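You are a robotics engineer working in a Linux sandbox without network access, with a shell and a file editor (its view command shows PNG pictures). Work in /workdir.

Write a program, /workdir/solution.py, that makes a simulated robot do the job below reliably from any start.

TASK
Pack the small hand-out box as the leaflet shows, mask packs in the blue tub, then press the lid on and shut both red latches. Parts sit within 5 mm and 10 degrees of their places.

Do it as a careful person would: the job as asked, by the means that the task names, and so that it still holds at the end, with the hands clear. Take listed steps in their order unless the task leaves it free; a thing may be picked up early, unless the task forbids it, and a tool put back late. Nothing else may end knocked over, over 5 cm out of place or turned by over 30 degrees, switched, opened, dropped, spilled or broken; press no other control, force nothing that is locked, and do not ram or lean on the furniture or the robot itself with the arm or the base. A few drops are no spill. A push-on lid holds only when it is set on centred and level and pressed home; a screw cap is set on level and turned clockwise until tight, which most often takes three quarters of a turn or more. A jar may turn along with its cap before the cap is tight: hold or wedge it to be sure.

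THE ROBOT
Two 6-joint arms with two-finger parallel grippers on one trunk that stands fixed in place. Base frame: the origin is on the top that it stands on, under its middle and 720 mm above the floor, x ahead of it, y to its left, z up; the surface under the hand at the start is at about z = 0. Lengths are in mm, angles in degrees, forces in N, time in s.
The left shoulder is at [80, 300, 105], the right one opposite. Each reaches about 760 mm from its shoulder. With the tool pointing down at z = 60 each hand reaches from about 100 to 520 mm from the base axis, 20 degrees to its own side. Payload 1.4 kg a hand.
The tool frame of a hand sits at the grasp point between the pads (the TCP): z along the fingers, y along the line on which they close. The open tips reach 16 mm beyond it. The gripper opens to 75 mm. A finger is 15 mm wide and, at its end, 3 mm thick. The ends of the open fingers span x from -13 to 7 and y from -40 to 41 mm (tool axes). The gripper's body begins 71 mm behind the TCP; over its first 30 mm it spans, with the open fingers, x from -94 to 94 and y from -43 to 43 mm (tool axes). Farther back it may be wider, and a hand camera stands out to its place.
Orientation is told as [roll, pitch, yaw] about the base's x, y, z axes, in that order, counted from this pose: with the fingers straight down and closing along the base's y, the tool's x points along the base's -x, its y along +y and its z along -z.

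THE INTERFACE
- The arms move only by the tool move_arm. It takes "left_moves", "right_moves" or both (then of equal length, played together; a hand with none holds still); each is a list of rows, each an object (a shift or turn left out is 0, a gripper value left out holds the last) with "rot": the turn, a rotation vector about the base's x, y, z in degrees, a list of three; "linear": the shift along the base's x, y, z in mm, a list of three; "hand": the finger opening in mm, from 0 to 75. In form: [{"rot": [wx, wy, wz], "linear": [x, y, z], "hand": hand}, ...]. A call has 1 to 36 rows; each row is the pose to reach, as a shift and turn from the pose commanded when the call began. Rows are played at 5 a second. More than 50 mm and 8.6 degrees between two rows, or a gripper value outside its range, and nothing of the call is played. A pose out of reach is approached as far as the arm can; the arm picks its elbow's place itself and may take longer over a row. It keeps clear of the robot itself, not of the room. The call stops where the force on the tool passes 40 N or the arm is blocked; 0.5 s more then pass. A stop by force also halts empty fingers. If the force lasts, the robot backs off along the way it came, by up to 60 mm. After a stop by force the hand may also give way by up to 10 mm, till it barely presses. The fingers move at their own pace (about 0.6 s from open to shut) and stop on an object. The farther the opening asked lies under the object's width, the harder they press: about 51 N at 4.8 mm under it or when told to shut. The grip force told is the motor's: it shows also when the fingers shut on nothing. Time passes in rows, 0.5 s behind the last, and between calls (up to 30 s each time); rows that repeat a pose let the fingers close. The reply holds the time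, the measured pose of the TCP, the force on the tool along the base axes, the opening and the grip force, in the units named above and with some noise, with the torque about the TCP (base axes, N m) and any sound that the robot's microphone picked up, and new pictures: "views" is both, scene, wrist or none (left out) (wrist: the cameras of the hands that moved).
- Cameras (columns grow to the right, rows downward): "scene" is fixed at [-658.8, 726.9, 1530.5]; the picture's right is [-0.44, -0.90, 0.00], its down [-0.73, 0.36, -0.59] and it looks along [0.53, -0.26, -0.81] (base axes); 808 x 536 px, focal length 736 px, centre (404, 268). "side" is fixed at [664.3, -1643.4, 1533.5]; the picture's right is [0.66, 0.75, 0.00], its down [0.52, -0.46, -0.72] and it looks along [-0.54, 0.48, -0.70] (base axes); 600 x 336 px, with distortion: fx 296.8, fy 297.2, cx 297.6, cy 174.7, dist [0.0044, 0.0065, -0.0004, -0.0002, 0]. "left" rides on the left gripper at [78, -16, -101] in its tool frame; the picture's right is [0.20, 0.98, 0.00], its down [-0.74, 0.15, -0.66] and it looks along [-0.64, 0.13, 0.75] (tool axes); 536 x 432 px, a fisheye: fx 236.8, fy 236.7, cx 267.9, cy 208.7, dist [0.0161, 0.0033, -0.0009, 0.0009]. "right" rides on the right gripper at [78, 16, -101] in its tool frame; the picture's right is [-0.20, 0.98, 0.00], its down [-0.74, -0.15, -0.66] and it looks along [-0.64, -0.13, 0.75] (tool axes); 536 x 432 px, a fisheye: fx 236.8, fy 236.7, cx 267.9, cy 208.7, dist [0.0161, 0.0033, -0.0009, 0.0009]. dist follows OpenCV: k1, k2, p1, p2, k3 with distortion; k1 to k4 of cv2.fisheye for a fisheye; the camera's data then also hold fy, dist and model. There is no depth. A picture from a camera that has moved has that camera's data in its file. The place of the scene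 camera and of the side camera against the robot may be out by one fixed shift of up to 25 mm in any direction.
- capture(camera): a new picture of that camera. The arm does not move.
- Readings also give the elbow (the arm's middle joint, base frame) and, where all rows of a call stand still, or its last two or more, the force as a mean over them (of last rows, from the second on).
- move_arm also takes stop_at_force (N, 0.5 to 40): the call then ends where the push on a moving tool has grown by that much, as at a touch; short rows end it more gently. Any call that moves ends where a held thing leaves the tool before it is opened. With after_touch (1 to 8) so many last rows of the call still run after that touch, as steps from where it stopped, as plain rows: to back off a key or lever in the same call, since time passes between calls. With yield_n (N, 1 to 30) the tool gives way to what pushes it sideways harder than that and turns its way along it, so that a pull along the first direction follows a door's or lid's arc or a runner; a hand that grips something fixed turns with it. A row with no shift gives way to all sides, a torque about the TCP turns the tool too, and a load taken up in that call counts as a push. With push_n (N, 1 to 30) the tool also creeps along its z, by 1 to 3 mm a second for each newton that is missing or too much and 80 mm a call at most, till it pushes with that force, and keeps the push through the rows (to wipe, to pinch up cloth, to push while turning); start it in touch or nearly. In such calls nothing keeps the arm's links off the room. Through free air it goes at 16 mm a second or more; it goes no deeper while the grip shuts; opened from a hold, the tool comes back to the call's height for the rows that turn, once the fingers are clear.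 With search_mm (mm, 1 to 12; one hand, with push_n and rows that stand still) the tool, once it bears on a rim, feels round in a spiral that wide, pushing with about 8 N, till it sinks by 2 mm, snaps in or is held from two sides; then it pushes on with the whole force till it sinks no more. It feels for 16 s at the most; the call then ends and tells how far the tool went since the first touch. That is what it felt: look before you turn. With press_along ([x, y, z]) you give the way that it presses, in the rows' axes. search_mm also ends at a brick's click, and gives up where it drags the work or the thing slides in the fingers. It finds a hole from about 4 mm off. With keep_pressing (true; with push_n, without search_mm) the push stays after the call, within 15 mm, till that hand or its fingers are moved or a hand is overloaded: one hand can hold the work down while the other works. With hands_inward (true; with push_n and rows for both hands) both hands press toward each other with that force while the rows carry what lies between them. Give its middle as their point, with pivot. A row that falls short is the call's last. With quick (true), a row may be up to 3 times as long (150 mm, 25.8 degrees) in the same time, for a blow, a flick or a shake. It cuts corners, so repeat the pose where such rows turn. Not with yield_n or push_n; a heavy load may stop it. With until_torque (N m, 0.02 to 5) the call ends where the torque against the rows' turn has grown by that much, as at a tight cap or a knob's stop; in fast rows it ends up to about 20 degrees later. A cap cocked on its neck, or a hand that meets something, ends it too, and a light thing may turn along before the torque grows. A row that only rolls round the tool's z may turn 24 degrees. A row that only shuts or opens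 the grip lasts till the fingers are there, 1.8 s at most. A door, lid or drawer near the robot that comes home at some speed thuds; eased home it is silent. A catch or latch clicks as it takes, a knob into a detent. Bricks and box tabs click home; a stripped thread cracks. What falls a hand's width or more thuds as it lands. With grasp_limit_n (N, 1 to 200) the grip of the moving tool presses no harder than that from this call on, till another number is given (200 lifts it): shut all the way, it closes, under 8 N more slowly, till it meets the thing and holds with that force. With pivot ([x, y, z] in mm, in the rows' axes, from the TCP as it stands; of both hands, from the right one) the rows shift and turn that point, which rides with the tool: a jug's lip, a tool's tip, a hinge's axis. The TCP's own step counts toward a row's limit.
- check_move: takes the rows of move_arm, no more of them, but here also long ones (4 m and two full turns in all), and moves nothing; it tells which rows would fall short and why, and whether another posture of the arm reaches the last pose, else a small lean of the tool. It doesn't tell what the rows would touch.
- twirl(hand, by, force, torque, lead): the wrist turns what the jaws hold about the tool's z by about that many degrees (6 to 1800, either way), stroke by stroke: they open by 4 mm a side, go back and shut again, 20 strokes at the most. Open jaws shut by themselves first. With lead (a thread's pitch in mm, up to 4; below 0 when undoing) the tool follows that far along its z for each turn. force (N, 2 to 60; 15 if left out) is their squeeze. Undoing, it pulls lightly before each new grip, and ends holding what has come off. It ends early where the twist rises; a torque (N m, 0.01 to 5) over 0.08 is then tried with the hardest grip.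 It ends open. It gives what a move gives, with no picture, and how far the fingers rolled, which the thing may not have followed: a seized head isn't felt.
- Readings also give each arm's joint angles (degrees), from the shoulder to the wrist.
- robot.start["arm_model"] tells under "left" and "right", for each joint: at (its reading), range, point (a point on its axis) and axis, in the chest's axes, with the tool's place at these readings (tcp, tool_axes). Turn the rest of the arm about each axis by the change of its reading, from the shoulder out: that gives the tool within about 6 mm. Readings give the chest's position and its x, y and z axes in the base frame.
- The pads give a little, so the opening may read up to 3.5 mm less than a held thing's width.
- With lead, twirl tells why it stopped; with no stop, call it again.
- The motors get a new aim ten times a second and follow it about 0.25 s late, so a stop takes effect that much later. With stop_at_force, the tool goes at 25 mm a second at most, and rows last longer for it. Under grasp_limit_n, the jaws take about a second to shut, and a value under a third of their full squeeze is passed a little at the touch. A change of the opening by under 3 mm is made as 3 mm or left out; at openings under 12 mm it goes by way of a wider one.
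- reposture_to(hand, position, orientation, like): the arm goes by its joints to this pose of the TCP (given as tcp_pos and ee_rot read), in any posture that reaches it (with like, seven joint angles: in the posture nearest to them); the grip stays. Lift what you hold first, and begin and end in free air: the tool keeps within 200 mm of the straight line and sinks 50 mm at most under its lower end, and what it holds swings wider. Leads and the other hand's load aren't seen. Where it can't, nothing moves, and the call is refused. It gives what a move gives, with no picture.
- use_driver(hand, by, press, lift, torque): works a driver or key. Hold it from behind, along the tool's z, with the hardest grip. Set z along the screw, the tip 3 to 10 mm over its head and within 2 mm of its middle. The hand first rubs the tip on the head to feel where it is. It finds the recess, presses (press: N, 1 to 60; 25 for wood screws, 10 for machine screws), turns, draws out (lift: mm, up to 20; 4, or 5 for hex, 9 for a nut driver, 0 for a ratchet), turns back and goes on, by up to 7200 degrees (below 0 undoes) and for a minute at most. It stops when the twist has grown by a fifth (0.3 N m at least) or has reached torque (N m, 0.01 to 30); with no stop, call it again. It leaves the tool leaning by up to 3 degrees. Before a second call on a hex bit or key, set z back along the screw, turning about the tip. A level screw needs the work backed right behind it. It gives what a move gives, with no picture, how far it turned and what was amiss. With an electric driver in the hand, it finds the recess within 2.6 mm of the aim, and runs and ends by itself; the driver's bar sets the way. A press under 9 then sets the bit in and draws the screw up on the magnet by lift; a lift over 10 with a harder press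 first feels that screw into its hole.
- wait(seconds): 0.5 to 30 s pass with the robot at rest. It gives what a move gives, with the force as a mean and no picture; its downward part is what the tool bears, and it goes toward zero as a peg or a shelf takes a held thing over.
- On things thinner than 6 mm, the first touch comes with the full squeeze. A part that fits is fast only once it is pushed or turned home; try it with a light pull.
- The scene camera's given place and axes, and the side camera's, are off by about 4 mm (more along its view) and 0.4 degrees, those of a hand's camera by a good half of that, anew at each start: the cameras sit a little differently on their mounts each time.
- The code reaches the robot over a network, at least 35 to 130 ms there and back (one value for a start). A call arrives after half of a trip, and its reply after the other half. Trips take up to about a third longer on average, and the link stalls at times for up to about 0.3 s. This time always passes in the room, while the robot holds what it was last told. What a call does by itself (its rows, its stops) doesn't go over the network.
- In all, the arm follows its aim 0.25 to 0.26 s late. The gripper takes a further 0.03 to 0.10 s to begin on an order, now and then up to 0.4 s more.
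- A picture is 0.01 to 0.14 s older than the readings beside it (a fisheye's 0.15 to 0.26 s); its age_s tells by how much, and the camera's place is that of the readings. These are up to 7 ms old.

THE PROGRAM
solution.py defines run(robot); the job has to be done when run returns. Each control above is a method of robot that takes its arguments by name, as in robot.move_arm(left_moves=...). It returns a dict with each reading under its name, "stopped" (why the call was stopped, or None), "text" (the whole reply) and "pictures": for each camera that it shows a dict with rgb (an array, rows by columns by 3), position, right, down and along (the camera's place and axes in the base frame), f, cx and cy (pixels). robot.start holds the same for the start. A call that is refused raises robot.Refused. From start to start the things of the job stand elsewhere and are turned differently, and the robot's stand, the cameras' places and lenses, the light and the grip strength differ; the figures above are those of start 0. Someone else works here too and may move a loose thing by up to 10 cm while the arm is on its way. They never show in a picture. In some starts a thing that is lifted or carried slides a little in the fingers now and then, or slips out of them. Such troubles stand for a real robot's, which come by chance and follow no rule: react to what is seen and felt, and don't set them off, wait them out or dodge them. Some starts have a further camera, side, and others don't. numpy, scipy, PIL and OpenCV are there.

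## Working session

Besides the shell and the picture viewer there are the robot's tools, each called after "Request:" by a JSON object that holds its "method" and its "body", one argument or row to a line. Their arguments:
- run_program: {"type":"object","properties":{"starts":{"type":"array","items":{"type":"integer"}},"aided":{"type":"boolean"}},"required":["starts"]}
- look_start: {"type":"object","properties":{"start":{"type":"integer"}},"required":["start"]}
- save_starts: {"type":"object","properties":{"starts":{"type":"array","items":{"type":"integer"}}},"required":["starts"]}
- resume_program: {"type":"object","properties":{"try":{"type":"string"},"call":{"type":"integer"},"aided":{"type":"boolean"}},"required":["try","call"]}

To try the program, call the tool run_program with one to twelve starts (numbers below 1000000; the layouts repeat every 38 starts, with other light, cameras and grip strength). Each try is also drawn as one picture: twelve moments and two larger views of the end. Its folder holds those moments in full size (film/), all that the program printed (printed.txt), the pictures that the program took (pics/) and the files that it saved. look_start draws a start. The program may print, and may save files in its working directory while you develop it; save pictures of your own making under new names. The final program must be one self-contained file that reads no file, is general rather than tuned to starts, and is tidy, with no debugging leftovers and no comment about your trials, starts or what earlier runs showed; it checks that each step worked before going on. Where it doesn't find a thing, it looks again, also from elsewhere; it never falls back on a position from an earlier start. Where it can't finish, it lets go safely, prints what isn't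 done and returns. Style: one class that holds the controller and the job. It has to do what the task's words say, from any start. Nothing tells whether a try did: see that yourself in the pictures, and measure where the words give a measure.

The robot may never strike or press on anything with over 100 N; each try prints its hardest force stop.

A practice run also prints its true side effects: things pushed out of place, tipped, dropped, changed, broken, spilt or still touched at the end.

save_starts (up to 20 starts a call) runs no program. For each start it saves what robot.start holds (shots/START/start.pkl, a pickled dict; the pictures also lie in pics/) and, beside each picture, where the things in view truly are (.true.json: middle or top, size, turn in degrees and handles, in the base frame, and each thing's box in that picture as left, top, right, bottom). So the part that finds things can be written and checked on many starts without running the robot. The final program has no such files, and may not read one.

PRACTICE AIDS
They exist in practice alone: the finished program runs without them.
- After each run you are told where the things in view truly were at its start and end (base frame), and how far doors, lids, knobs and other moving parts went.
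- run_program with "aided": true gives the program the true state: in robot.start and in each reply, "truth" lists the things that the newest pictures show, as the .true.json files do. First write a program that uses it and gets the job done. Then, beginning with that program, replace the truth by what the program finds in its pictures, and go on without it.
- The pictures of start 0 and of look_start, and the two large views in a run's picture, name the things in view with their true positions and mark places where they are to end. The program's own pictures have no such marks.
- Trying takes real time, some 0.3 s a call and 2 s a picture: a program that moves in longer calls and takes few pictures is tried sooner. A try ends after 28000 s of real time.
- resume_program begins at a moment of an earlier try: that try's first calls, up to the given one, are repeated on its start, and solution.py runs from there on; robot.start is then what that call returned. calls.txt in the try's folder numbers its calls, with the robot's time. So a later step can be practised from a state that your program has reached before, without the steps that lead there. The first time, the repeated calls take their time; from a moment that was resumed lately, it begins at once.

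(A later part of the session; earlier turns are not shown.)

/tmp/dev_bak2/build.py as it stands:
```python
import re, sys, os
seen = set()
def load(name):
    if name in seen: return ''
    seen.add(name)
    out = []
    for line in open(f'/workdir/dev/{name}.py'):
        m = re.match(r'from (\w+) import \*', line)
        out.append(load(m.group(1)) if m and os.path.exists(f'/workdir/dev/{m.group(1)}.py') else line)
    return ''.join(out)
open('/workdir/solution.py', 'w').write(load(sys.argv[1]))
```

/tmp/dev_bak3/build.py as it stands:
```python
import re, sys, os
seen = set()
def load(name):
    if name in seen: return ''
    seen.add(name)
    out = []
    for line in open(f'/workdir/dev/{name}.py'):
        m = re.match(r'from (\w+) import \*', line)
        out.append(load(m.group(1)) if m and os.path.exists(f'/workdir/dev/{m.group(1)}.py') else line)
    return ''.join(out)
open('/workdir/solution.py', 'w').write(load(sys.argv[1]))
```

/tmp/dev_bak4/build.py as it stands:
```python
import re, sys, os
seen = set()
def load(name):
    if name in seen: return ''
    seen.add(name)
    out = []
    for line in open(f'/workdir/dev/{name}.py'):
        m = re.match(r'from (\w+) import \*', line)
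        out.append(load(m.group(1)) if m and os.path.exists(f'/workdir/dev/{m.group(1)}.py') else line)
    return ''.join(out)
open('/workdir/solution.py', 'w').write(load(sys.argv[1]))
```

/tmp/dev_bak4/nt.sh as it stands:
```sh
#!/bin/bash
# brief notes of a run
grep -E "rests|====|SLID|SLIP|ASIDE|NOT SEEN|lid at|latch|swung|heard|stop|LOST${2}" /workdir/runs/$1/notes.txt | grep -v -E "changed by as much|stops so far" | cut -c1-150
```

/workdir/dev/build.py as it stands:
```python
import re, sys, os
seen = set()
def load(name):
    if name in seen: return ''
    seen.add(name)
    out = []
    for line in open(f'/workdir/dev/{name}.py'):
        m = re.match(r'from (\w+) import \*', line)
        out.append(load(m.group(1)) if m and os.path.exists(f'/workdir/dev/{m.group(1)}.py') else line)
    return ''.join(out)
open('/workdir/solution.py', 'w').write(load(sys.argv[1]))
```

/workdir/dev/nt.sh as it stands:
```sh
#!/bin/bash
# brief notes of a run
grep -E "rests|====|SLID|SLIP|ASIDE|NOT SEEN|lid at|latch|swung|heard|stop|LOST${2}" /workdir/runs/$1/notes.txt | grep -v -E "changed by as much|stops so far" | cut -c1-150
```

```bash
cd /workdir/dev; cat plan.py
```

```text
from find import *

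# ---------------------------------------------------------------- planning

# How far each kind goes straight down into its place.
ENTRY = {'tub': 50.0, 'mask': 46.0, 'wipes': 30.0, 'bottle': 30.0, 'lid': 14.0}
# The gap at each pad on the way to a thing and after letting it go.
OPEN, RELEASE = 7.0, 3.0
TIP = 16.5
# How far hand and load keep above all else on their way over the table.
HEADROOM = 16.0
# How far the hand may lean across its closing line when it takes a thing; the thing then tips to meet the pads.
LEANS = {'tub': (0, 12, 22, 32, 42), 'mask': (0, -12, 12, -22, 22, -32, 32), 'bottle': (0,), 'lid': (0, -10, 10)}
LEANS['wipes'] = LEANS['mask']
DRAG_LEANS = (0, -12, 12, -24, 24, -34, 34, -44, 44)
# The camera mast and the arms' feet.
FIXTURES = [slab(-51, 51, -51, 51, 0, 57), slab(-35, 35, -35, 35, 0, 96), slab(-90, 19, -19, 19, 0, 700)] + [
    b + (60, y, 0) for y in (-300, 300) for b in (slab(-40, 40, -105, 105, 0, 22), slab(-55, 55, -55, 55, 0, 140))]


class Grip:
    """A way to take a thing: the tool's pose G in the thing's frame, and the thickness between the pads.
    The fingertips pass the point at by depth. A bar, which has no wall below it, is taken less deep when the hand leans."""

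    def __init__(self, at, yaw, tilt, thickness, cost, depth, flip=0, bar=False):
        self.at, self.across = np.array(at, float), rz(yaw)[:, 1]
        self.G = pose(at, rz(yaw + flip) @ ry(tilt) @ DOWN) @ pose((0, 0, depth - TIP))
        self.thickness, self.cost, self.depth, self.bar = thickness, cost + (tilt / 30) ** 2, depth, bar

    def leaning(self, lean):
        return rotv(lean * np.cross(UP, self.across))

    def leaned(self, lean):
        return pose(self.at, self.leaning(lean)) @ pose(-self.at) @ self.G @ pose((0, 0, -self.bar * min(abs(lean) / 4, 5)))

    def opening(self, lean, room=OPEN):
        if self.bar:
            return self.thickness + 2 * room
        return (self.thickness + 2 * room + 2 * self.depth * abs(np.sin(np.radians(lean)))) / np.cos(np.radians(lean))


TILTS = np.arange(-42, 43, 7)
GRIPS = {
    'bottle': [Grip((0, 0, 58), 0, t, 17.5, 0, 9.5) for t in TILTS],
    'lid': [Grip((x, 0, 31), 0, t, 18, abs(x) / 15, 13.5, bar=True) for t in TILTS for x in (0, -15, 15, -30, 30)],
    'tub': [Grip((54, y, 37), -90, t, 3, abs(y) / 40, 10.5, f) for t in TILTS[1:-1] for f in (0, 180) for y in np.arange(-72, 73, 18)]
           + [Grip((x, 93, 37), 0, t, 3, 1 + abs(x) / 40, 10.5, f) for t in TILTS[1:-1] for f in (0, 180) for x in (0, -25, 25)],
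    **{kind: [Grip((x, 0, 47), 0, t, thickness, (x / 25) ** 2, 11.5) for t in TILTS for x in (0, -17, 17, -32, 32)]
       for kind, thickness in (('mask', 18), ('wipes', 21))},
}


def turns(kind):
    """The turns that leave a thing looking the same."""
    return np.array([flat(0, 0, a) for a in range(0, 360, 15 if kind == 'bottle' else 180)])


def slanted(place, end, angle, shift):
    """A pack's pose near its place, with one end (1 or -1) dipped by an angle and that end's lower corner shifted outward."""
    return place @ pose((end * (50 + shift), 0, 0), ry(end * angle)) @ pose((-end * 50, 0, 0))


def hand_points(width):
    """Points on the hand, each with the room that it wants."""
    along, back, thick = np.array(FINGER).T
    points = []
    for z in (16.5, 10, 4, -2, -9, -16, -23, -30, -38, -46, -54, -70):
        b, t = np.interp(-z, -along, back), np.interp(-z, -along, thick)
        points += [(x, s * (width / 2 + y), z, max(0, -z / 14 - 1)) for x in np.linspace(7, b, 2 + int((7 - b) / 14))
                   for s in (1, -1) for y in ((0, t) if x in (7, b) else (t,))]
    points += [(x, y, -78, 8) for x in (-90, -65, -40, -15, 5) for y in (-40, 0, 40)]
    points += [(80, y, -103, 22) for y in (-14, 14)] + [(35, 0, -108, 20)] + [(-44, 0, z, 48) for z in (-120, -165)]
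    return np.array(points, float)


def thing_points(thing, T):
    """Points round the bottom and the top of a thing at T."""
    low, high = thing.bounds
    V = corners(np.array([low, high if thing.kind != 'lid' else high * (1, 1, 0.3)]))
    parts = [spread(V, np.array([0, 2, 6, 4, 0]) + k, 14.0) for k in (0, 1)]
    P = np.vstack([V] + [V[a] + (V[b] - V[a]) * f for a, b, f in parts])
    return np.c_[apply(T, P), np.zeros(len(P))]


def carried(Ts, points):
    return np.swapaxes(Ts[:, :3, :3] @ points[:, :3].T, 1, 2) + Ts[:, None, :3, 3]


class Room:
    """Solids on the table as upright prisms. One that is as long as it is wide counts as round."""

    def __init__(self, placed):
        self.prisms = []
        for solids, T in [(FIXTURES, np.eye(4))] + placed:
            axis = T[:3, np.argmin(np.abs(T[2, :2]) + (0, 0.2))]
            R = rz(np.degrees(np.arctan2(axis[1], axis[0])))
            for solid in solids:
                P = apply(T, corners(solid)) @ R
                half = np.ptp(P, axis=0)[:2] / 2
                radius = half.min() if np.ptp(half) < 1 else 0
                self.prisms.append((R[:2, :2], (P.max(0) + P.min(0))[:2] / 2, half - radius, radius, P[:, 2].max()))

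    def clearance(self, Ts, points, enough=12.0):
        """For each pose, the least room that the points riding on it have."""
        P = carried(Ts, points)
        low = P[..., 2] - points[:, 3]
        lowest, span = low.min(1), (norm(points[:, :3]) + points[:, 3]).max() + enough
        out = np.minimum(lowest + 1, enough)
        for R, middle, half, radius, top in self.prisms:
            near = np.flatnonzero((lowest < top + enough) & (np.max(np.abs(Ts[:, :2, 3] @ R - middle) - half, 1) < span + radius))
            i, j = np.nonzero(low[near] < top + enough)
            if len(i):
                x, y = (np.abs(P[near[i], j, :2] @ R - middle) - half).T
                aside = np.where((x > 0) & (y > 0), np.hypot(x, y), np.maximum(x, y)) - radius - points[j, 3]
                np.minimum.at(out, near[i], np.maximum(aside, low[near[i], j] - top))
        return out


def leaflet_depth(Ts, points):
    """How deep the points come into the region where the leaflet stands."""
    P = carried(Ts, points)
    return np.max(np.minimum(P[..., 0] + points[:, 3] - 550 - 0.4 * P[..., 2], 200 - P[..., 1]), 1).clip(0)


def finger_edges(R):
    """The four long edges of the closed fingers, held as R, from their tips up."""
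    return np.array([[(x, s * thick, z) for z, back, thick in FINGER for x in [(7.5, back)[k]]] for k in (0, 1) for s in (1, -1)]) @ R.T


def overhang(R):
    """How far from upright the inner side of such fingers is near the tips. The more, the better it lifts a latch."""
    edges = finger_edges(R)
    low, high = [min(np.interp(edges[:, 0, 2].max() + z, edge[:, 2], edge[:, 0]) for edge in edges) for z in (3, 11)]
    return np.degrees(np.arctan2(high - low, 8))


def behind_latch(R, angle):
    """Where such fingers bear on a latch from outside when it stands at an angle; told from its hinge."""
    edges = finger_edges(R)
    points = np.vstack([corners(part) for part in LATCH]) @ ry(angle)
    past = np.interp(angle, (-12, 90), (9, 4))
    inner = edges[np.argsort([np.interp(edges[:, 0, 2].max() + past, edge[:, 2], edge[:, 0]) for edge in edges])[:2]]
    height = points[-2, 2] - past - inner[:, 0, 2].mean()
    out = max(np.max(points[:, 0] - np.interp(points[:, 2] - height, edge[:, 2], edge[:, 0], left=99)) for edge in edges)
    return pose((out, -np.interp(points[-2, 2] - height, inner[0, :, 2], inner[:, :, 1].mean(0)), height), R)


def before_latch(R, rise):
    """Where such fingers pass by an open latch on their way down to it."""
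    return pose((9 + min(rise, 20) * np.tan(np.radians(overhang(R))), 0, rise)) @ behind_latch(R, -12)


def on_latch(R, angle):
    """Where closed fingers, held as R, stand on a latch's lip; told from its hinge."""
    tip = corners(slab(-10, 7.5, -2.8, 2.8, TIP, TIP)) @ R.T
    lowest = np.average(tip, 0, np.exp(-tip[:, 2]))
    return pose(ry(-angle) @ (27.7, 0, 11.5) - lowest, R)


def attitudes(tilts, spins):
    """Ways to hold the hand at a latch: tilted to point inward, leaning along the hinge, and spun."""
    return [(tilt, lean, ry(tilt) @ rx(lean) @ rz(spin) @ DOWN) for tilt in tilts for lean in range(-45, 46, 15) for spin in spins]


# The ways to swing a latch up and to press it home: how awkward each is, and poses that the tool comes to.
SWINGS = [(((overhang(R) - 40) / 8) ** 2 + (lean / 40) ** 2, [before_latch(R, 0), before_latch(R, 25), behind_latch(R, 35), behind_latch(R, 85)])
          for _, lean, R in attitudes(range(18, 55, 6), range(-90, 91, 30)) if 10 < overhang(R) < 46]
PRESSES = [(((tilt - 10) / 12) ** 2 + (lean / 16) ** 2, [on_latch(R, 82)]) for tilt, lean, R in attitudes(range(-16, 25, 8), (0, 90, -90, 180))]


class Carry:
    """One trip of a thing: who takes it and how, and where it goes. Both turns are of its like turns."""

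    def __init__(self, cost=np.inf, hand=None, thing=None, grip=None, lean=0, turn=None, place=None, end_turn=None, drag=False):
        self.cost, self.hand, self.thing, self.grip, self.lean = cost, hand, thing, grip, lean
        self.turn, self.place, self.end_turn, self.drag = turn, place, end_turn, drag


def cheapest(carries):
    return min(carries, key=lambda carry: carry.cost, default=Carry())


class Planner(Finder):
    """A scene that can also work out how to carry its things."""

    def standing(self, *without):
        """What is in the hand's way. A pack in its slot gives way a little."""
        return [([b * (1, 0.75 if t.packed and t.kind in ('mask', 'wipes') else 1, 1) for b in t.solids + t.clear_solids], t.T)
                for t in self.things if not t.holder and t not in without]

    def readings(self, hand, Ts):
        return ik(hand, inv(self.foot(hand)) @ Ts) - self.errors[hand][:6]

    def eased(self, hand, T):
        """T, with the tool pitched outward as far as the wrist needs it."""
        axis = unit(np.cross(T[:3, 3] - shoulder(hand), UP))
        tries = np.tile(T, (45, 1, 1))
        tries[:, :3, :3] = Rotation.from_rotvec(np.outer(np.arange(45), axis), degrees=True).as_matrix() @ T[:3, :3]
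        q = self.readings(hand, tries)
        return tries[np.argmax(np.minimum(np.minimum(HIGH[3] - q[:, 3], q[:, 2] - LOW[2]), 3))]

    def aloft(self, hand, T, points):
        """T, raised until the points on the hand are clear of all that stands on the table."""
        top = max([75] + [apply(t.T, corners(t.bounds))[:, 2].max() for t in self.things if not t.holder])
        for _ in range(3):
            lowest = np.min(apply(T, points[:, :3])[:, 2] - points[:, 3])
            T = self.eased(hand, raised(T, max(top + HEADROOM - lowest, 0)))
        return T

    def climb(self, hand, T, points, least=0):
        """Poses from T straight up."""
        top = self.aloft(hand, raised(T, least), points)
        rises = np.linspace(0, top[2, 3] - T[2, 3], 2 + int((top[2, 3] - T[2, 3]) / 15))[1:-1]
        return [T] + [self.eased(hand, raised(T, rise)) for rise in rises] + [top]

    def route(self, hand, start, goal, points):
        """Tool poses from start to goal: up, across and down, drawing the hand in or out where the way asks for it."""
        up, down = self.climb(hand, start, points), self.climb(hand, goal, points)[::-1]
        a, b = ik(hand, up[-1]), ik(hand, down[0])
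        room, found = Room(self.standing()), []
        for k, r in enumerate((None, 380, 300, 220)):
            bend = 0 if r is None else (ik(hand, polar(hand, 0, r, 170, -10)) - (a + b) / 2) * (0, 1, 1, 1, 1, 0)
            shares = np.linspace(0, 1, 3 + int(np.abs(b - a).max() / 6))[1:-1]
            way = np.array([self.aloft(hand, fk(hand, a + (b - a) * f + bend * np.sin(np.pi * f) ** 0.7), points) for f in shares])
            fault = leaflet_depth(way, points).max() + np.max(12 - room.clearance(way, points)) * 4
            found.append((fault + 6 * k, way))
            if fault < 6:
                break
        return up + list(min(found, key=lambda f: f[0])[1]) + down

    def visit_costs(self, hand, Ts, room, width, straight):
        """What it costs to come down to each of the tool poses; infinite where the arm can't."""
        shape, Ts = Ts.shape[:-2], Ts.reshape(-1, 4, 4)
        q = self.readings(hand, Ts)
        slack = np.minimum(margin(q), margin(self.readings(hand, raised(Ts, straight))))
        cost, points = np.full(len(Ts), np.inf), hand_points(width)
        possible = np.flatnonzero((slack > 2.5) & (np.abs(q[:, 0]) < 112))
        for k in np.array_split(possible, 1 + len(possible) // 1000) if len(possible) else []:
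            clear = room.clearance(Ts[k], points)
            cost[k] = np.where(clear > 1.2, 6 / clear.clip(1) + 4 / (slack[k] - 1) + (np.maximum(55 - q[k, 2], 0) / 20) ** 2
                               + (q[k, 5] / 130) ** 4 + leaflet_depth(Ts[k], points) / 15, np.inf)
        return cost.reshape(shape)

    def can_visit(self, hand, load, Ts):
        """Whether the arm reaches the tool poses with the hand clear of all but its load."""
        Ts = np.array(Ts)
        clear = Room(self.standing()).clearance(Ts, hand_points(load.grip.thickness))
        return margin(self.readings(hand, Ts)).min() > 0 and clear.min() > -1

    def in_box(self, thing):
        box = self.kit()[0]
        return np.all(np.abs(apply(inv(box.T) @ thing.T, thing.bounds.mean(0)))[:2] < box.bounds[1, :2])

    def opening(self, thing, lean):
        """How wide the fingers go to take a thing; less wide in the crowded box."""
        return GRIPS[thing.kind][0].opening(lean, RELEASE + 0.5 if self.in_box(thing) and thing.T[2, 3] < 25 else OPEN)

    def options(self, hand, kind, places, room, use, width, straight, lean=0):
        """For each place and grip: the cost of the best of the like turns, and that turn."""
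        S = turns(kind)
        cost = np.full((len(places), len(GRIPS[kind]), len(S)), np.inf)
        if len(use):
            Ts = np.array(places)[:, None, None] @ S[None, None] @ np.array([GRIPS[kind][g].leaned(lean) for g in use])[None, :, None]
            cost[:, use] = self.visit_costs(hand, Ts, room, width, straight)
        return cost.min(2), S[cost.argmin(2)]

    def takes(self, hand, thing, use, leans):
        """For each grip: the cost of taking a thing where it is, with the best turn and lean."""
        kind = thing.kind
        room = Room(self.standing(thing) + [(thing.solids if kind == 'tub' else thing.clear_solids, thing.T)])
        found = [self.options(hand, kind, [thing.T], room, use, self.opening(thing, lean), 25, lean) for lean in leans]
        cost = np.array([c[0] + (lean / 14) ** 2 for (c, _), lean in zip(found, leans)])
        best, tries = cost.argmin(0), thing.tries[hand]
        wary = tries * (1.5 + 2 * np.random.default_rng(tries).random(len(best)))
        return cost.min(0) + wary + [g.cost for g in GRIPS[kind]], [found[i][1][0, g] for g, i in enumerate(best)], np.array(leans)[best]

    def puts(self, hand, thing, places, use=None, straight=None, lean=0):
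        use = range(len(GRIPS[thing.kind])) if use is None else use
        return self.options(hand, thing.kind, places, Room(self.standing(thing)), use, GRIPS[thing.kind][0].thickness + 2 * RELEASE,
                            ENTRY[thing.kind] if straight is None else straight, lean)

    def direct(self, things, places):
        """The cheapest way to carry one of the things to one of the places."""
        kind, found = things[0].kind, []
        for hand in SIDE:
            put, ends = self.puts(hand, things[0], places)
            for thing in things:
                take, starts, leans = self.takes(hand, thing, np.flatnonzero(np.isfinite(put).any(0)), LEANS[kind])
                p, g = np.unravel_index(np.argmin(put + take), put.shape)
                found.append(Carry(put[p, g] + take[g], hand, thing, GRIPS[kind][g], leans[g], starts[g], places[p], ends[p, g]))
        return cheapest(found)

    def free(self, thing, Ts):
        """Which of the poses leave room on the table all round a thing."""
        points = thing_points(thing, np.eye(4))
        points = np.vstack([points, points * (0.5, 0.5, 1, 1)]) * (1, 1, 0, 0) + (0, 0, 20, 0)
        others = [t for t in self.things if not t.holder and t is not thing]
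        room = Room([([b * (1, 1, 9) for b in t.solids + [t.bounds]], t.T) for t in others if t.T[2, 2] > 0.9]
                    + [([t.bounds], raised(t.T, 50)) for t in others if t.T[2, 2] <= 0.9])
        return room.clearance(Ts, points, 20) > 14

    def spots(self, thing):
        """Poses where a thing can be stood for a new grip: on the table and, for the tub, on the empty rack."""
        yaws = {'bottle': [0], 'tub': range(0, 180, 20), 'lid': range(0, 180, 20)}.get(thing.kind, range(0, 180, 30))
        spots = np.array([flat(x, y, a) for x in range(130, 540, 40) for y in range(-400, 600, 40) for a in yaws])
        spots = spots[leaflet_depth(spots, thing_points(thing, np.eye(4))) == 0]
        spots = spots[self.free(thing, spots)]
        box = self.all('box')[0]
        spots = spots[np.argsort(norm(spots[:, :2, 3] - box.T[:2, 3]) + 0.3 * norm(spots[:, :2, 3] - thing.T[:2, 3]))][:600]
        spots = list(spots[np.random.default_rng(0).permutation(len(spots))[:150]])
        if thing.kind == 'tub' and not any(t.packed for t in self.things):
            spots += [box.T @ flat(14, 0, a, 28.2) for a in (70, 80, 90, 100, 110)]
        return spots

    def aside(self, hand, thing, tool):
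        """A pose in which to stand a carried thing on the table near by."""
        held, thing.T = thing.T, tool @ thing.T
        spots = np.array([spot @ S for spot in self.spots(thing) if spot[2, 3] == 0 for S in turns(thing.kind)])
        thing.T = held
        cost = self.visit_costs(hand, spots @ inv(held), Room(self.standing()), thing.grip.opening(0), 15)
        return spots[np.argmin(cost + norm(spots[:, :2, 3] - tool[:2, 3]) / 150)]

    def drags(self, thing):
        """Poses to which a thing can be slid toward the arms."""
        ends = []
        for d in [(x, y, 0, 0, 0, a) for x in range(-280, -20, 50) for y in range(-150, 151, 50) for a in range(-60, 61, 20)]:
            way = np.array([nudge(thing.T, np.multiply(d, f)) for f in (0.3, 0.65, 1)])
            ends.append(way)
        ends = np.array(ends)
        return list(ends[self.free(thing, ends.reshape(-1, 4, 4)).reshape(-1, 3).all(1), 2])

    def onward(self, thing, spots, places):
        """What it would cost to carry a thing on from each of the spots."""
        kind, cost = thing.kind, 25 + norm(np.array(spots)[:, :2, 3] - places[0][:2, 3]) / 30
        for hand in SIDE:
            put = self.puts(hand, thing, places)[0].min(0) + [g.cost for g in GRIPS[kind]]
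            use = [g for g in np.argsort(put)[:14] if put[g] < np.inf]
            take = self.options(hand, kind, spots, Room(self.standing(thing)), use, GRIPS[kind][0].opening(0), 25)[0]
            cost = np.minimum(cost, (take + put).min(1))
        return cost

    def relay(self, thing, places):
        """The cheapest first trip of a way over a free spot."""
        kind, spots, found = thing.kind, self.spots(thing), []
        onward = self.onward(thing, spots, places) if spots else None
        for hand in SIDE if spots else []:
            take, starts, leans = self.takes(hand, thing, range(len(GRIPS[kind])), LEANS[kind])
            put, ends = self.puts(hand, thing, spots, [g for g in np.argsort(take)[:24] if take[g] < np.inf], 15)
            total = put + take + onward[:, None]
            p, g = np.unravel_index(np.argmin(total), total.shape)
            found.append(Carry(total[p, g], hand, thing, GRIPS[kind][g], leans[g], starts[g], spots[p], ends[p, g]))
        return cheapest(found)

    def draw_near(self, thing, places):
        """The cheapest way to draw a thing nearer over the table."""
        ends = np.array(self.drags(thing))
        if not len(ends):
            return Carry()
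        return self.slide(thing, ends, self.onward(thing, ends, places) + np.array([norm(gap(T, thing.T)) for T in ends]) / 100)

    def slide(self, thing, ends, onward):
        """The cheapest way to slide a thing to one of the ends, each with its onward cost."""
        kind, found = thing.kind, []
        for hand in SIDE:
            take, starts, leans = self.takes(hand, thing, range(len(GRIPS[kind])), DRAG_LEANS)
            for g in [g for g in np.argsort(take)[:6] if take[g] < np.inf]:
                tools = ends @ starts[g] @ GRIPS[kind][g].leaned(leans[g])
                total = self.visit_costs(hand, tools, Room(self.standing(thing)), 35, 20) + onward + take[g] / 2
                p = np.argmin(total)
                found.append(Carry(total[p], hand, thing, GRIPS[kind][g], leans[g], starts[g], ends[p], starts[g], drag=True))
        return cheapest(found)

    def choose(self, things, places):
        """The next trip that brings one of the things to one of the places, or nearer to it."""
        best = self.direct(things, places)
        if best.cost < 11:
            return best
        things = sorted(things, key=lambda t: norm(t.T[:2, 3] - places[0][:2, 3]))
        other = Carry()
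        for thing in things:
            if other.cost > 20:
                other = cheapest([other, self.relay(thing, places)] + [self.draw_near(thing, places) for _ in range(thing.kind == 'lid')])
        return other if other.cost + 3 < best.cost else best

    def latching(self, hinge):
        """What it costs to shut a latch, with the hand and its attitudes to swing the latch up and to press it home."""
        found = []
        for hand in SIDE:
            swing, press = [self.visit_costs(hand, hinge @ np.array([poses for _, poses in ways]), Room([]), 0, 12).max(1)
                            + [cost for cost, _ in ways] for ways in (SWINGS, PRESSES)]
            R, pressings = SWINGS[np.argmin(swing)][1][0][:3, :3], np.array([poses[0][:3, :3] for _, poses in PRESSES])
            press += norm(vec(R.T @ pressings)) / 150
            found.append((swing.min() + press.min(), hand, R, pressings[np.argmin(press)]))
        return min(found, key=lambda plan: plan[0])

    def slides(self, lid, moves, latches):
        """Where the closed box gets to by those of the moves that keep it as clear of the fixtures and the leaflet as it is.
        The latches reach out so far from its middle."""
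        parts = [rounded(150, 107, 14, -70, 6)] + [np.c_[np.full(8, x), np.linspace(-35, 35, 8), np.full(8, -34)] for x in (-latches, latches)]
        points = np.pad(np.vstack(parts) + (0, 0, 20), ((0, 0), (0, 1)))
        ways = np.array([[nudge(lid.T, np.multiply(move, share)) for share in np.linspace(0, 1, 7)] for move in moves])
        Ts = ways.reshape(-1, 4, 4)
        clear = (Room([]).clearance(Ts, points) - leaflet_depth(Ts, points)).reshape(len(ways), -1)
        return ways[clear.min(1) > min(clear[0, 0], 8) - 1, -1]

    def make_room(self, lid, latches):
        """The way to slide and turn the closed box, if one of the latches is hard to get at where it stands."""
        def cost(T):
            return sum(self.latching(T @ turn @ HINGE)[0] for turn in latches)

        if cost(lid.T) < 4.2 * len(latches):
            return None
        ends = self.slides(lid, [(x, y, 0, 0, 0, a) for x in (0, 25) for y in (-30, 0, 30) for a in range(-60, 61, 15)], 193)
        carry = self.slide(lid, ends, np.array([cost(T) + norm(gap(T, lid.T)) / 50 for T in ends]))
        return carry if carry.cost < cost(lid.T) else None

    def bring_home(self, lid, home):
        """The way to slide the closed box back to where it stood."""
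        moves = [gap(home, lid.T) + (x, 0, 0, 0, 0, a) for x in (0, 16) for a in (-10, 0, 10)]
        ends = self.slides(lid, [np.zeros(6)] + [np.multiply(move, share) for move in moves for share in (0.5, 1)], 178)
        return self.slide(lid, ends, np.array([norm(gap(T, home)) / 4 for T in ends]))
```

View /workdir/runs/025_start22/film.png

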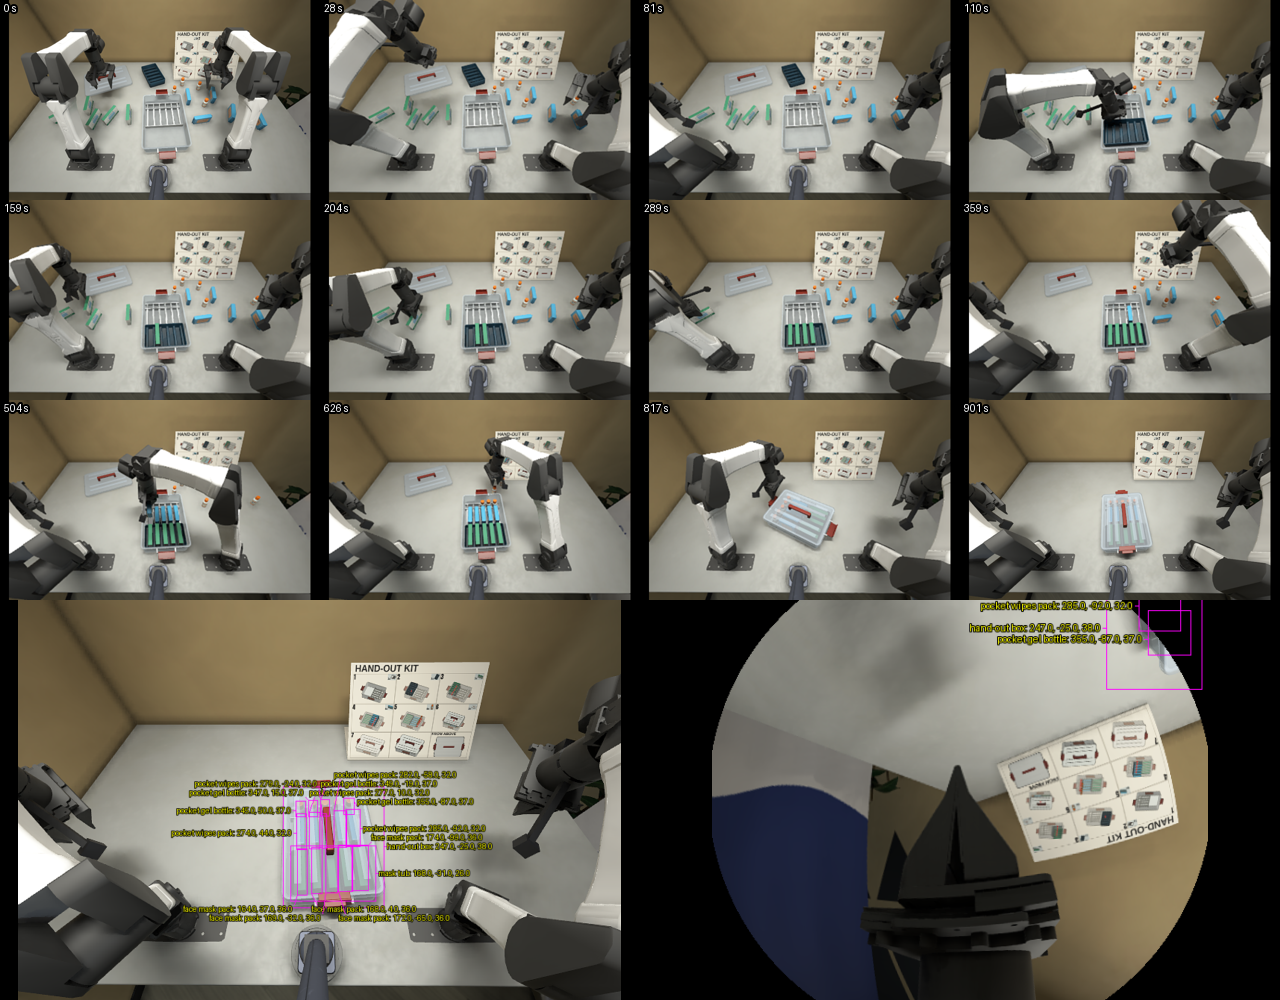

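```bash
cd /workdir/dev; cp -r /workdir/dev /tmp/dev_bak5; sed -i 's/|LOST\${2}/|LOST|SETBACK${2}/' nt.sh; cat nt.sh; echo '{"minutes": 45, "resume": ["023_start9", 171]}' > conf.json; python3 build.py devrun; ls ../runs/023_start9/ck | tr '\n' ' '; sed -n 168,174p ../runs/023_start9/calls.txt | cut -c1-200
```

```text
#!/bin/bash
# brief notes of a run
grep -E "rests|====|SLID|SLIP|ASIDE|NOT SEEN|lid at|latch|swung|heard|stop|LOST|SETBACK${2}" /workdir/runs/$1/notes.txt | grep -v -E "changed by as much|stops so far" | cut -c1-150
000.pkl 019.pkl 022.pkl 024.pkl 037.pkl 050.pkl 063.pkl 075.pkl 088.pkl 100.pkl 113.pkl 127.pkl 142.pkl 156.pkl 171.pkl 191.pkl 209.pkl 228.pkl 244.pkl 262.pkl 299.pkl 303.pkl 168 520.4 s move_arm
169 521.5 s move_arm
170 522.7 s move_arm
171 525.1 s move_arm
172 530.1 s move_arm
173 532.7 s move_arm
174 535.1 s move_arm
```

Request:
{"method": "resume_program", "body": {
  "try": "023_start9",
  "call": 171
}}

```text
start 9: the program ran to its end; ended at 984 s after 167 calls; force stops 0; side effects: none; picture: runs/026_start9/film.png
truly, at the start (base frame, mm): hand-out box middle [238.0, 1.0, 38.0], turned 178.0 degrees; mask tub middle [541.0, 95.0, 22.0], turned -81.0 degrees; face mask pack middle [239.0, 509.0, 28.0], turned -164.0 degrees; pocket wipes pack middle [436.0, -236.0, 28.0], turned -163.0 degrees; pocket gel bottle middle [417.0, -148.0, 33.0], turned -113.0 degrees; face mask pack middle [193.0, 188.0, 28.0], turned -60.0 degrees; pocket wipes pack middle [262.0, -447.0, 28.0], turned -24.0 degrees; pocket gel bottle middle [508.0, -17.0, 33.0], turned 87.0 degrees; face mask pack middle [350.0, 245.0, 28.0], turned -163.0 degrees; pocket wipes pack middle [440.0, -433.0, 28.0], turned 70.0 degrees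; pocket gel bottle middle [525.0, -400.0, 33.0], turned 156.0 degrees; face mask pack middle [305.0, 371.0, 28.0], turned -12.0 degrees; pocket wipes pack middle [380.0, -341.0, 28.0], turned -170.0 degrees; pocket gel bottle middle [498.0, -168.0, 33.0], turned -3.0 degrees; face mask pack middle [322.0, 426.0, 28.0], turned 12.0 degrees; pocket wipes pack middle [515.0, -315.0, 28.0], turned -37.0 degrees
truly, at the end (base frame, mm): hand-out box middle [239.0, -1.0, 38.0], turned 178.0 degrees; mask tub middle [320.0, -4.0, 26.0], turned -2.0 degrees; face mask pack middle [320.0, -39.0, 36.0], turned 178.0 degrees; pocket wipes pack middle [208.0, 33.0, 32.0], turned 178.0 degrees; pocket gel bottle middle [137.0, 36.0, 37.0], turned -55.0 degrees; face mask pack middle [317.0, -72.0, 36.0], turned 177.0 degrees; pocket wipes pack middle [204.0, -35.0, 32.0], turned -2.0 degrees; pocket gel bottle middle [133.0, -66.0, 37.0], turned 144.0 degrees; face mask pack middle [321.0, -4.0, 36.0], turned 178.0 degrees; pocket wipes pack middle [204.0, -69.0, 32.0], turned 178.0 degrees; pocket gel bottle middle [134.0, -32.0, 37.0], turned -106.0 degrees; face mask pack middle [323.0, 65.0, 36.0], turned -2.0 degrees; pocket wipes pack middle [205.0, 0.0, 32.0], turned 179.0 degrees; pocket gel bottle middle [138.0, 71.0, 37.0], turned 71.0 degrees; face mask pack middle [322.0, 30.0, 36.0], turned -3.0 degrees; pocket wipes pack middle [209.0, 67.0, 32.0], turned -2.0 degrees
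The box is packed and shut.
```

```bash
cd /workdir/dev; ./nt.sh 026_start9 | head -70
```

```text
171 525 ==== wipes right 2.8 lean 0 at [ 0.  0. 47.] [201.4 -65.1] -> [33.3 68.   4. ] 
185 560 rests [3.4 0.3 0.4] 0.9 True ([13, -15, -17], 0.67, 45)
185 560 ==== wipes right 2.8 lean 0 at [ 0.  0. 47.] [ 520.  -313.2] -> [ 33.3 -68.    4. ] 
193 585 look [-0. -0. -0. -0. -0.  0.] bo0.77/197 li0.59/133 wi*0.86/40 bo0.20/14 LOST
200 601 rests [ 2.3 -0.4  0.3] 0.6 True ([15, -20, -21], 0.74, 36)
202 613 ==== bottle right 1.7 lean 0 at [ 0.  0. 58.] [ 330.3 -232.2] -> [103.2   0.    4. ] 
214 648 rests [-1.7 -0.5  0.2] 0.6 True ([18], 0.81, 36)
214 648 ==== bottle right 1.7 lean 0 at [ 0.  0. 58.] [ 421.8 -145.5] -> [103.2 -34.    4. ] 
226 681 rests [ 0.1 -0.6  0.2] 0.2 True ([17], 0.8, 35)
226 681 ==== bottle right 1.8 lean 0 at [ 0.  0. 58.] [ 503.1 -165.1] -> [103.2 -68.    4. ] 
238 716 rests [-0.2  0.6  0.3] 0.1 True ([22], 0.88, 36)
238 716 ==== bottle right 2.3 lean 0 at [ 0.  0. 58.] [ 529.9 -397.1] -> [103.2  34.    4. ] 
250 752 look [-0.1  0.  -0.   0.  -0.   0. ] bo0.67/308 wi0.92/105 tu0.22/23 LOST
250 752 rests [-0.5 -0.1  0.3] 0.2 True ([22], 0.9, 35)
250 752 ==== bottle right 2.5 lean 0 at [ 0.  0. 58.] [513.9 -14.9] -> [103.2  68.    4. ] 
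256 771 look [-0.  -0.  -0.1  0.  -0.   0. ] bo0.65/254 wi0.52/101 bo*0.91/38 tu0.21/22 LOST
257 776 look [ 0.1 -0.  -0.1  0.   0.   0. ] bo0.50/271 wi0.38/99 bo*0.84/38 tu0.21/24 LOST
262 788 rests [ 0.4 -0.8  0.3] 0.5 True ([12], 0.65, 36)
262 788 ==== lid left 2.7 lean 0 at [ 0.  0. 31.] [588.2 356.2] -> [ 0.  -0.  70.2] 
275 831    lid at 0 [ 1.1  0.5  2.7 -0.1 -0.3 -0.2]
278 TEXT ['heard: snap']
281 841 rests [ 1.2 -0.2  1.3] 0.2 True ([171], 0.88, 313)
281 841 ==== room left 7.4 [ 25. -30.   0.  -0.   0. -60.]
290 866 ==== latch left [193.7 114. ]
292 874 latch -11.0 [-2.5  0.5  0. ] 0.9
298 888    swung 39.4 [ 3.6  1.  -3.7] [-2.8  4.1 -1.2]
300 894 latch 79.5 [-0.5  0.5  0. ] 1.0
306 TEXT ['heard: click']
308 909 latch 88.5 [-0.5  1.5  0. ] 1.0
308 909 ==== latch right [ 351.  -174.2]
310 916 latch -7.5 [-2.  -0.5  0. ] 1.0
316 930    swung 37.3 [ 3.   1.7 -2.7] [ 4.5 -3.3 -2.8]
318 936 latch 79.5 [-0.5  0.5  0. ] 0.9
325 TEXT ['heard: click']
327 953 latch 90.5 [-0.5  0.   0. ] 0.9
327 953 ==== room left 2.6 [-23.7  30.3   0.4   0.3   0.3  59.6]
```

Request:
{"method": "run_program", "body": {
  "starts": [39,42,45,46]
}}

```text
start 39: the program ran to its end; ended at 899 s after 307 calls; force stops 0; side effects: none; picture: runs/027_start39/film.png
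truly, at the start (base frame, mm): hand-out box middle [298.0, 96.0, 38.0], turned -18.0 degrees; mask tub middle [667.0, 122.0, 22.0], turned -76.0 degrees; face mask pack middle [280.0, 291.0, 28.0], turned 4.0 degrees; pocket wipes pack middle [475.0, -177.0, 28.0], turned -112.0 degrees; pocket gel bottle middle [540.0, -72.0, 33.0], turned 86.0 degrees; face mask pack middle [552.0, 259.0, 28.0], turned -138.0 degrees; pocket wipes pack middle [202.0, -153.0, 28.0], turned -118.0 degrees; pocket gel bottle middle [550.0, -141.0, 33.0], turned -71.0 degrees; face mask pack middle [244.0, 458.0, 28.0], turned -25.0 degrees; pocket wipes pack middle [307.0, -205.0, 28.0], turned 11.0 degrees; pocket gel bottle middle [456.0, -416.0, 33.0], turned 26.0 degrees; face mask pack middle [415.0, 303.0, 28.0], turned 152.0 degrees; pocket wipes pack middle [439.0, -291.0, 28.0], turned 158.0 degrees; pocket gel bottle middle [351.0, -134.0, 33.0], turned 2.0 degrees; face mask pack middle [254.0, 353.0, 28.0], turned 9.0 degrees; pocket wipes pack middle [355.0, -446.0, 28.0], turned 137.0 degrees
truly, at the end (base frame, mm): hand-out box middle [292.0, 93.0, 38.0], turned -21.0 degrees; mask tub middle [216.0, 122.0, 26.0], turned 159.0 degrees; face mask pack middle [229.0, 153.0, 36.0], turned -21.0 degrees; pocket wipes pack middle [347.0, 146.0, 32.0], turned -21.0 degrees; pocket gel bottle middle [401.0, 88.0, 37.0], turned 145.0 degrees; face mask pack middle [190.0, 59.0, 36.0], turned 159.0 degrees; pocket wipes pack middle [335.0, 114.0, 32.0], turned -21.0 degrees; pocket gel bottle middle [414.0, 120.0, 37.0], turned -13.0 degrees; face mask pack middle [239.0, 186.0, 36.0], turned -21.0 degrees; pocket wipes pack middle [311.0, 48.0, 32.0], turned -21.0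 degrees; pocket gel bottle middle [364.0, -7.0, 37.0], turned 107.0 degrees; face mask pack middle [204.0, 90.0, 36.0], turned 159.0 degrees; pocket wipes pack middle [297.0, 17.0, 32.0], turned 159.0 degrees; pocket gel bottle middle [377.0, 24.0, 37.0], turned -32.0 degrees; face mask pack middle [216.0, 123.0, 36.0], turned -21.0 degrees; pocket wipes pack middle [322.0, 81.0, 32.0], turned 159.0 degrees
The box is packed and shut.

start 42: the program ran to its end; ended at 1632 s after 414 calls; force stops 0; side effects: none; picture: runs/027_start42/film.png
truly, at the start (base frame, mm): hand-out box middle [248.0, 17.0, 38.0], turned 102.0 degrees; mask tub middle [631.0, 37.0, 22.0], turned 133.0 degrees; face mask pack middle [305.0, 237.0, 28.0], turned -14.0 degrees; pocket wipes pack middle [404.0, -267.0, 28.0], turned 59.0 degrees; pocket gel bottle middle [461.0, 64.0, 33.0], turned -175.0 degrees; face mask pack middle [319.0, 288.0, 28.0], turned -6.0 degrees; pocket wipes pack middle [234.0, -328.0, 28.0], turned 68.0 degrees; pocket gel bottle middle [414.0, -415.0, 33.0], turned 14.0 degrees; face mask pack middle [331.0, 404.0, 28.0], turned -60.0 degrees; pocket wipes pack middle [480.0, -409.0, 28.0], turned 61.0 degrees; pocket gel bottle middle [422.0, -45.0, 33.0], turned -113.0 degrees; face mask pack middle [338.0, 558.0, 28.0], turned 119.0 degrees; pocket wipes pack middle [531.0, -193.0, 28.0], turned -77.0 degrees; pocket gel bottle middle [478.0, -202.0, 33.0], turned -110.0 degrees; face mask pack middle [149.0, 410.0, 28.0], turned 128.0 degrees; pocket wipes pack middle [313.0, -425.0, 28.0], turned -169.0 degrees
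truly, at the end (base frame, mm): hand-out box middle [248.0, 16.0, 38.0], turned 102.0 degrees; mask tub middle [267.0, -63.0, 26.0], turned 102.0 degrees; face mask pack middle [267.0, -65.0, 36.0], turned -78.0 degrees; pocket wipes pack middle [240.0, 46.0, 32.0], turned 102.0 degrees; pocket gel bottle middle [461.0, 64.0, 33.0], turned -175.0 degrees; face mask pack middle [234.0, -71.0, 36.0], turned -77.0 degrees; pocket wipes pack middle [274.0, 54.0, 32.0], turned 102.0 degrees; pocket gel bottle middle [414.0, -415.0, 33.0], turned 14.0 degrees; face mask pack middle [201.0, -78.0, 36.0], turned -77.0 degrees; pocket wipes pack middle [529.0, -389.0, 11.0], turned 47.0 degrees; pocket gel bottle middle [382.0, -19.0, 33.0], turned -108.0 degrees; face mask pack middle [299.0, -56.0, 36.0], turned -78.0 degrees; pocket wipes pack middle [493.0, 11.0, 11.0], turned 70.0 degrees; pocket gel bottle middle [478.0, -202.0, 33.0], turned -110.0 degrees; face mask pack middle [332.0, -48.0, 36.0], turned -78.0 degrees; pocket wipes pack middle [207.0, 39.0, 32.0], turned -78.0 degrees
Setback: a wipes slipped out of the fingers
Setback: a wipes was not found
Setback: a wipes slipped out of the fingers
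Setback: a wipes was not found
Setback: a wipes was not found
Setback: a wipes was not found
Setback: a wipes was not found
Setback: a wipes was not found
Setback: a wipes was not found
Setback: a wipes was not found
Setback: a wipes was not found
Not done: wipes, wipes, bottle, bottle, bottle, bottle, bottle, lid, latch, latch

start 45: the program ran to its end; ended at 989 s after 335 calls; force stops 3, the hardest at 57 N; side effects: none; picture: runs/027_start45/film.png
truly, at the start (base frame, mm): hand-out box middle [264.0, 143.0, 38.0], turned 94.0 degrees; mask tub middle [653.0, 259.0, 22.0], turned 163.0 degrees; face mask pack middle [397.0, 514.0, 28.0], turned -89.0 degrees; pocket wipes pack middle [464.0, 185.0, 28.0], turned 8.0 degrees; pocket gel bottle middle [474.0, -187.0, 33.0], turned -97.0 degrees; face mask pack middle [227.0, 374.0, 28.0], turned 16.0 degrees; pocket wipes pack middle [480.0, -20.0, 28.0], turned 133.0 degrees; pocket gel bottle middle [344.0, -109.0, 33.0], turned 71.0 degrees; face mask pack middle [264.0, 484.0, 28.0], turned 101.0 degrees; pocket wipes pack middle [324.0, -251.0, 28.0], turned 87.0 degrees; pocket gel bottle middle [141.0, -194.0, 33.0], turned -28.0 degrees; face mask pack middle [166.0, 675.0, 28.0], turned -19.0 degrees; pocket wipes pack middle [401.0, -267.0, 28.0], turned -61.0 degrees; pocket gel bottle middle [480.0, -132.0, 33.0], turned 136.0 degrees; face mask pack middle [394.0, 710.0, 28.0], turned 80.0 degrees; pocket wipes pack middle [191.0, -122.0, 28.0], turned -14.0 degrees
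truly, at the end (base frame, mm): hand-out box middle [262.0, 139.0, 38.0], turned 93.0 degrees; mask tub middle [266.0, 56.0, 26.0], turned 93.0 degrees; face mask pack middle [299.0, 56.0, 36.0], turned 93.0 degrees; pocket wipes pack middle [225.0, 169.0, 32.0], turned -87.0 degrees; pocket gel bottle middle [221.0, 241.0, 37.0], turned -11.0 degrees; face mask pack middle [265.0, 56.0, 36.0], turned -87.0 degrees; pocket wipes pack middle [328.0, 174.0, 32.0], turned 93.0 degrees; pocket gel bottle middle [290.0, 242.0, 37.0], turned 33.0 degrees; face mask pack middle [232.0, 52.0, 36.0], turned -87.0 degrees; pocket wipes pack middle [294.0, 172.0, 32.0], turned 93.0 degrees; pocket gel bottle middle [255.0, 243.0, 37.0], turned 36.0 degrees; face mask pack middle [198.0, 53.0, 36.0], turned 94.0 degrees; pocket wipes pack middle [193.0, 166.0, 32.0], turned 94.0 degrees; pocket gel bottle middle [324.0, 244.0, 37.0], turned 97.0 degrees; face mask pack middle [334.0, 59.0, 36.0], turned -87.0 degrees; pocket wipes pack middle [259.0, 171.0, 32.0], turned -86.0 degrees
Setback: the left arm is hindered
The box is packed and shut.

start 46: the program ran to its end; ended at 887 s after 298 calls; force stops 0; side effects: none; picture: runs/027_start46/film.png
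truly, at the start (base frame, mm): hand-out box middle [301.0, 111.0, 38.0], turned -93.0 degrees; mask tub middle [655.0, 198.0, 22.0], turned 84.0 degrees; face mask pack middle [269.0, 326.0, 28.0], turned 18.0 degrees; pocket wipes pack middle [213.0, -113.0, 28.0], turned 35.0 degrees; pocket gel bottle middle [413.0, -286.0, 33.0], turned -153.0 degrees; face mask pack middle [208.0, 395.0, 28.0], turned 176.0 degrees; pocket wipes pack middle [317.0, -219.0, 28.0], turned 122.0 degrees; pocket gel bottle middle [521.0, 57.0, 33.0], turned 19.0 degrees; face mask pack middle [203.0, 447.0, 28.0], turned 6.0 degrees; pocket wipes pack middle [516.0, -82.0, 28.0], turned -98.0 degrees; pocket gel bottle middle [429.0, -437.0, 33.0], turned 7.0 degrees; face mask pack middle [399.0, 455.0, 28.0], turned -170.0 degrees; pocket wipes pack middle [276.0, -336.0, 28.0], turned -15.0 degrees; pocket gel bottle middle [362.0, -318.0, 33.0], turned 28.0 degrees; face mask pack middle [338.0, 577.0, 28.0], turned -163.0 degrees; pocket wipes pack middle [467.0, -347.0, 28.0], turned -98.0 degrees
truly, at the end (base frame, mm): hand-out box middle [298.0, 107.0, 38.0], turned -93.0 degrees; mask tub middle [301.0, 187.0, 26.0], turned 87.0 degrees; face mask pack middle [368.0, 182.0, 36.0], turned -93.0 degrees; pocket wipes pack middle [262.0, 74.0, 32.0], turned 87.0 degrees; pocket gel bottle middle [258.0, 7.0, 37.0], turned -65.0 degrees; face mask pack middle [301.0, 189.0, 36.0], turned 87.0 degrees; pocket wipes pack middle [329.0, 70.0, 32.0], turned -93.0 degrees; pocket gel bottle middle [360.0, 0.0, 37.0], turned -41.0 degrees; face mask pack middle [266.0, 188.0, 36.0], turned -93.0 degrees; pocket wipes pack middle [363.0, 69.0, 32.0], turned -93.0 degrees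; pocket gel bottle middle [292.0, 5.0, 37.0], turned 108.0 degrees; face mask pack middle [334.0, 185.0, 36.0], turned 87.0 degrees; pocket wipes pack middle [295.0, 72.0, 32.0], turned 87.0 degrees; pocket gel bottle middle [224.0, 9.0, 37.0], turned 118.0 degrees; face mask pack middle [232.0, 192.0, 36.0], turned 87.0 degrees; pocket wipes pack middle [228.0, 76.0, 32.0], turned -94.0 degrees
The box is packed and shut.
```

```bash
cd /workdir/dev; ./nt.sh 027_start42 '|grip|in hand' | sed -n '1,200p' | grep -v "rests" | tail -90
```

```text
19 67 ==== tub left 10.1 lean 22 at [54. 36. 37.] [637.8  34.5] -> [-79.  -0.   4.] 
28 102 ==== tub left 12.0 lean 22 at [54. 36. 37.] [634.9  33.3] -> [-79.   0.   4.] 
34 118 grip 2.4 24.4
35 124    in hand [-2.6 -1.1  6.3  1.3 -0.2 -0.1] 2.4 SLID
36 128    in hand [ 0.  -0.1  0.1  0.2 -0.  -0. ] 2.4 
41 140 ==== mask left 1.5 lean 0 at [ 0.  0. 47.] [325.9 287.1] -> [ 0. 34.  3.] 
46 158 grip 17.1 16.8
47 162    in hand [ 0.5  0.1 -0.3  0.   0.1  0.1] 17.1 
48 166    in hand [ 0.4 -0.  -0.4 -0.   0.3 -0. ] 17.1 
55 181 ==== mask left 1.8 lean 0 at [ 0.  0. 47.] [310.9 236.6] -> [-0. -0.  3.] 
60 196 grip 17.1 16.1
61 201    in hand [ 0.4 -0.   0.  -0.   0.4 -0. ] 17.1 
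62 204    in hand [ 0.3  0.  -0.3 -0.   0.1  0. ] 17.1 
67 215 ==== mask left 2.0 lean 0 at [ 0.  0. 47.] [344.5 556.5] -> [  0. -34.   3.] 
73 234 grip 17.1 16.6
75 242    in hand [ 0.5 -0.   1.1 -0.   0.3 -0. ] 17.1 
76 245    in hand [ 0.3  0.  -0.3 -0.   0.2 -0. ] 17.1 
81 257 ==== mask left 2.1 lean 0 at [ 0.  0. 47.] [337.5 403.1] -> [ 0. 68.  3.] 
87 274 grip 17.1 16.7
88 280    in hand [ 0.  -0.   1.4 -0.  -0.6 -0. ] 17.1 
89 283    in hand [ 0.1 -0.   0.  -0.   0.1 -0. ] 17.1 
94 295 ==== mask left 2.4 lean 0 at [ 0.  0. 47.] [156.2 409.1] -> [  0. -68.   3.] 
100 313 grip 17.1 16.5
102 322    in hand [-0.3  0.1  7.7 -0.  -1.7  0.1] 17.1 SLID
103 325    in hand [-0.6 -0.  -1.1 -0.  -0.8 -0.1] 17.1 
108 337 ==== wipes right 1.4 lean 0 at [ 0.  0. 47.] [ 315.7 -426. ] -> [33.3 34.   4. ] 
114 355 grip 20.6 27.4
115 361    in hand [ 0.2  0.1  1.2 -0.1 -0.   0.1] 20.6 
116 365    in hand [ 0.4 -0.1 -0.1  0.1  0.3 -0.1] 20.6 
124 382 ==== wipes right 2.0 lean 0 at [ 0.  0. 47.] [ 407.7 -269.2] -> [33.3  0.   4. ] 
129 398 grip 20.6 27.4
130 402    in hand [-0.3  0.1  0.9 -0.  -0.2  0.1] 20.6 
131 406    in hand [ 0.1 -0.1 -0.2  0.1  0.1 -0. ] 20.6 
138 422 ==== wipes right 2.1 lean 0 at [ 0.  0. 47.] [ 238.  -328.9] -> [ 33.3 -34.    4. ] 
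143 436 grip 20.6 28.0
144 441    in hand [-0.6  0.1  1.2  0.  -0.4 -0. ] 20.6 
145 446    in hand [ 0.1 -0.   0.8  0.1  0.2 -0. ] 20.6 
152 461 ==== wipes right 2.4 lean 0 at [ 0.  0. 47.] [ 482.8 -411.1] -> [33.3 68.   4. ] 
157 477 grip 20.6 28.0
158 479 stop stopped in row 7 (right hand): the held thing left the tool; the commanded pose is no [ 315.3 -371.2  -14.8  -13.    -3.4  -34.9] [-3.3, 
159 481 SLIPPED wipes [ 486.7 -333.6  145.4] set()
159 481 SETBACK a wipes slipped out of the fingers
162 492 look [ 0.1  0.1 -0.1 -0.  -0.   0. ] tu0.27/18 LOST
182 587 SETBACK a wipes was not found
182 587 ==== wipes right 3.5 lean 12 at [ 0.  0. 47.] [ 535.1 -195.8] -> [33.3 68.   4. ] 
189 609 grip 22.0 32.1
190 612 stop stopped in row 11 (right hand): the held thing left the tool; the commanded pose is n [200.4 -57.7  -4.7  -4.7 -10.   -0.2] [-1.8, -1.6, 
191 614 SLIPPED wipes [377.  -29.5 151.1] set()
191 614 SETBACK a wipes slipped out of the fingers
193 624 look [-0.1  0.1 -0.1 -0.  -0.  -0. ] bo0.85/208 bo0.00/17 LOST
214 718 SETBACK a wipes was not found
245 858 SETBACK a wipes was not found
272 983 SETBACK a wipes was not found
301 1115 SETBACK a wipes was not found
328 1239 SETBACK a wipes was not found
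357 1371 SETBACK a wipes was not found
384 1496 SETBACK a wipes was not found
413 1627 SETBACK a wipes was not found
```

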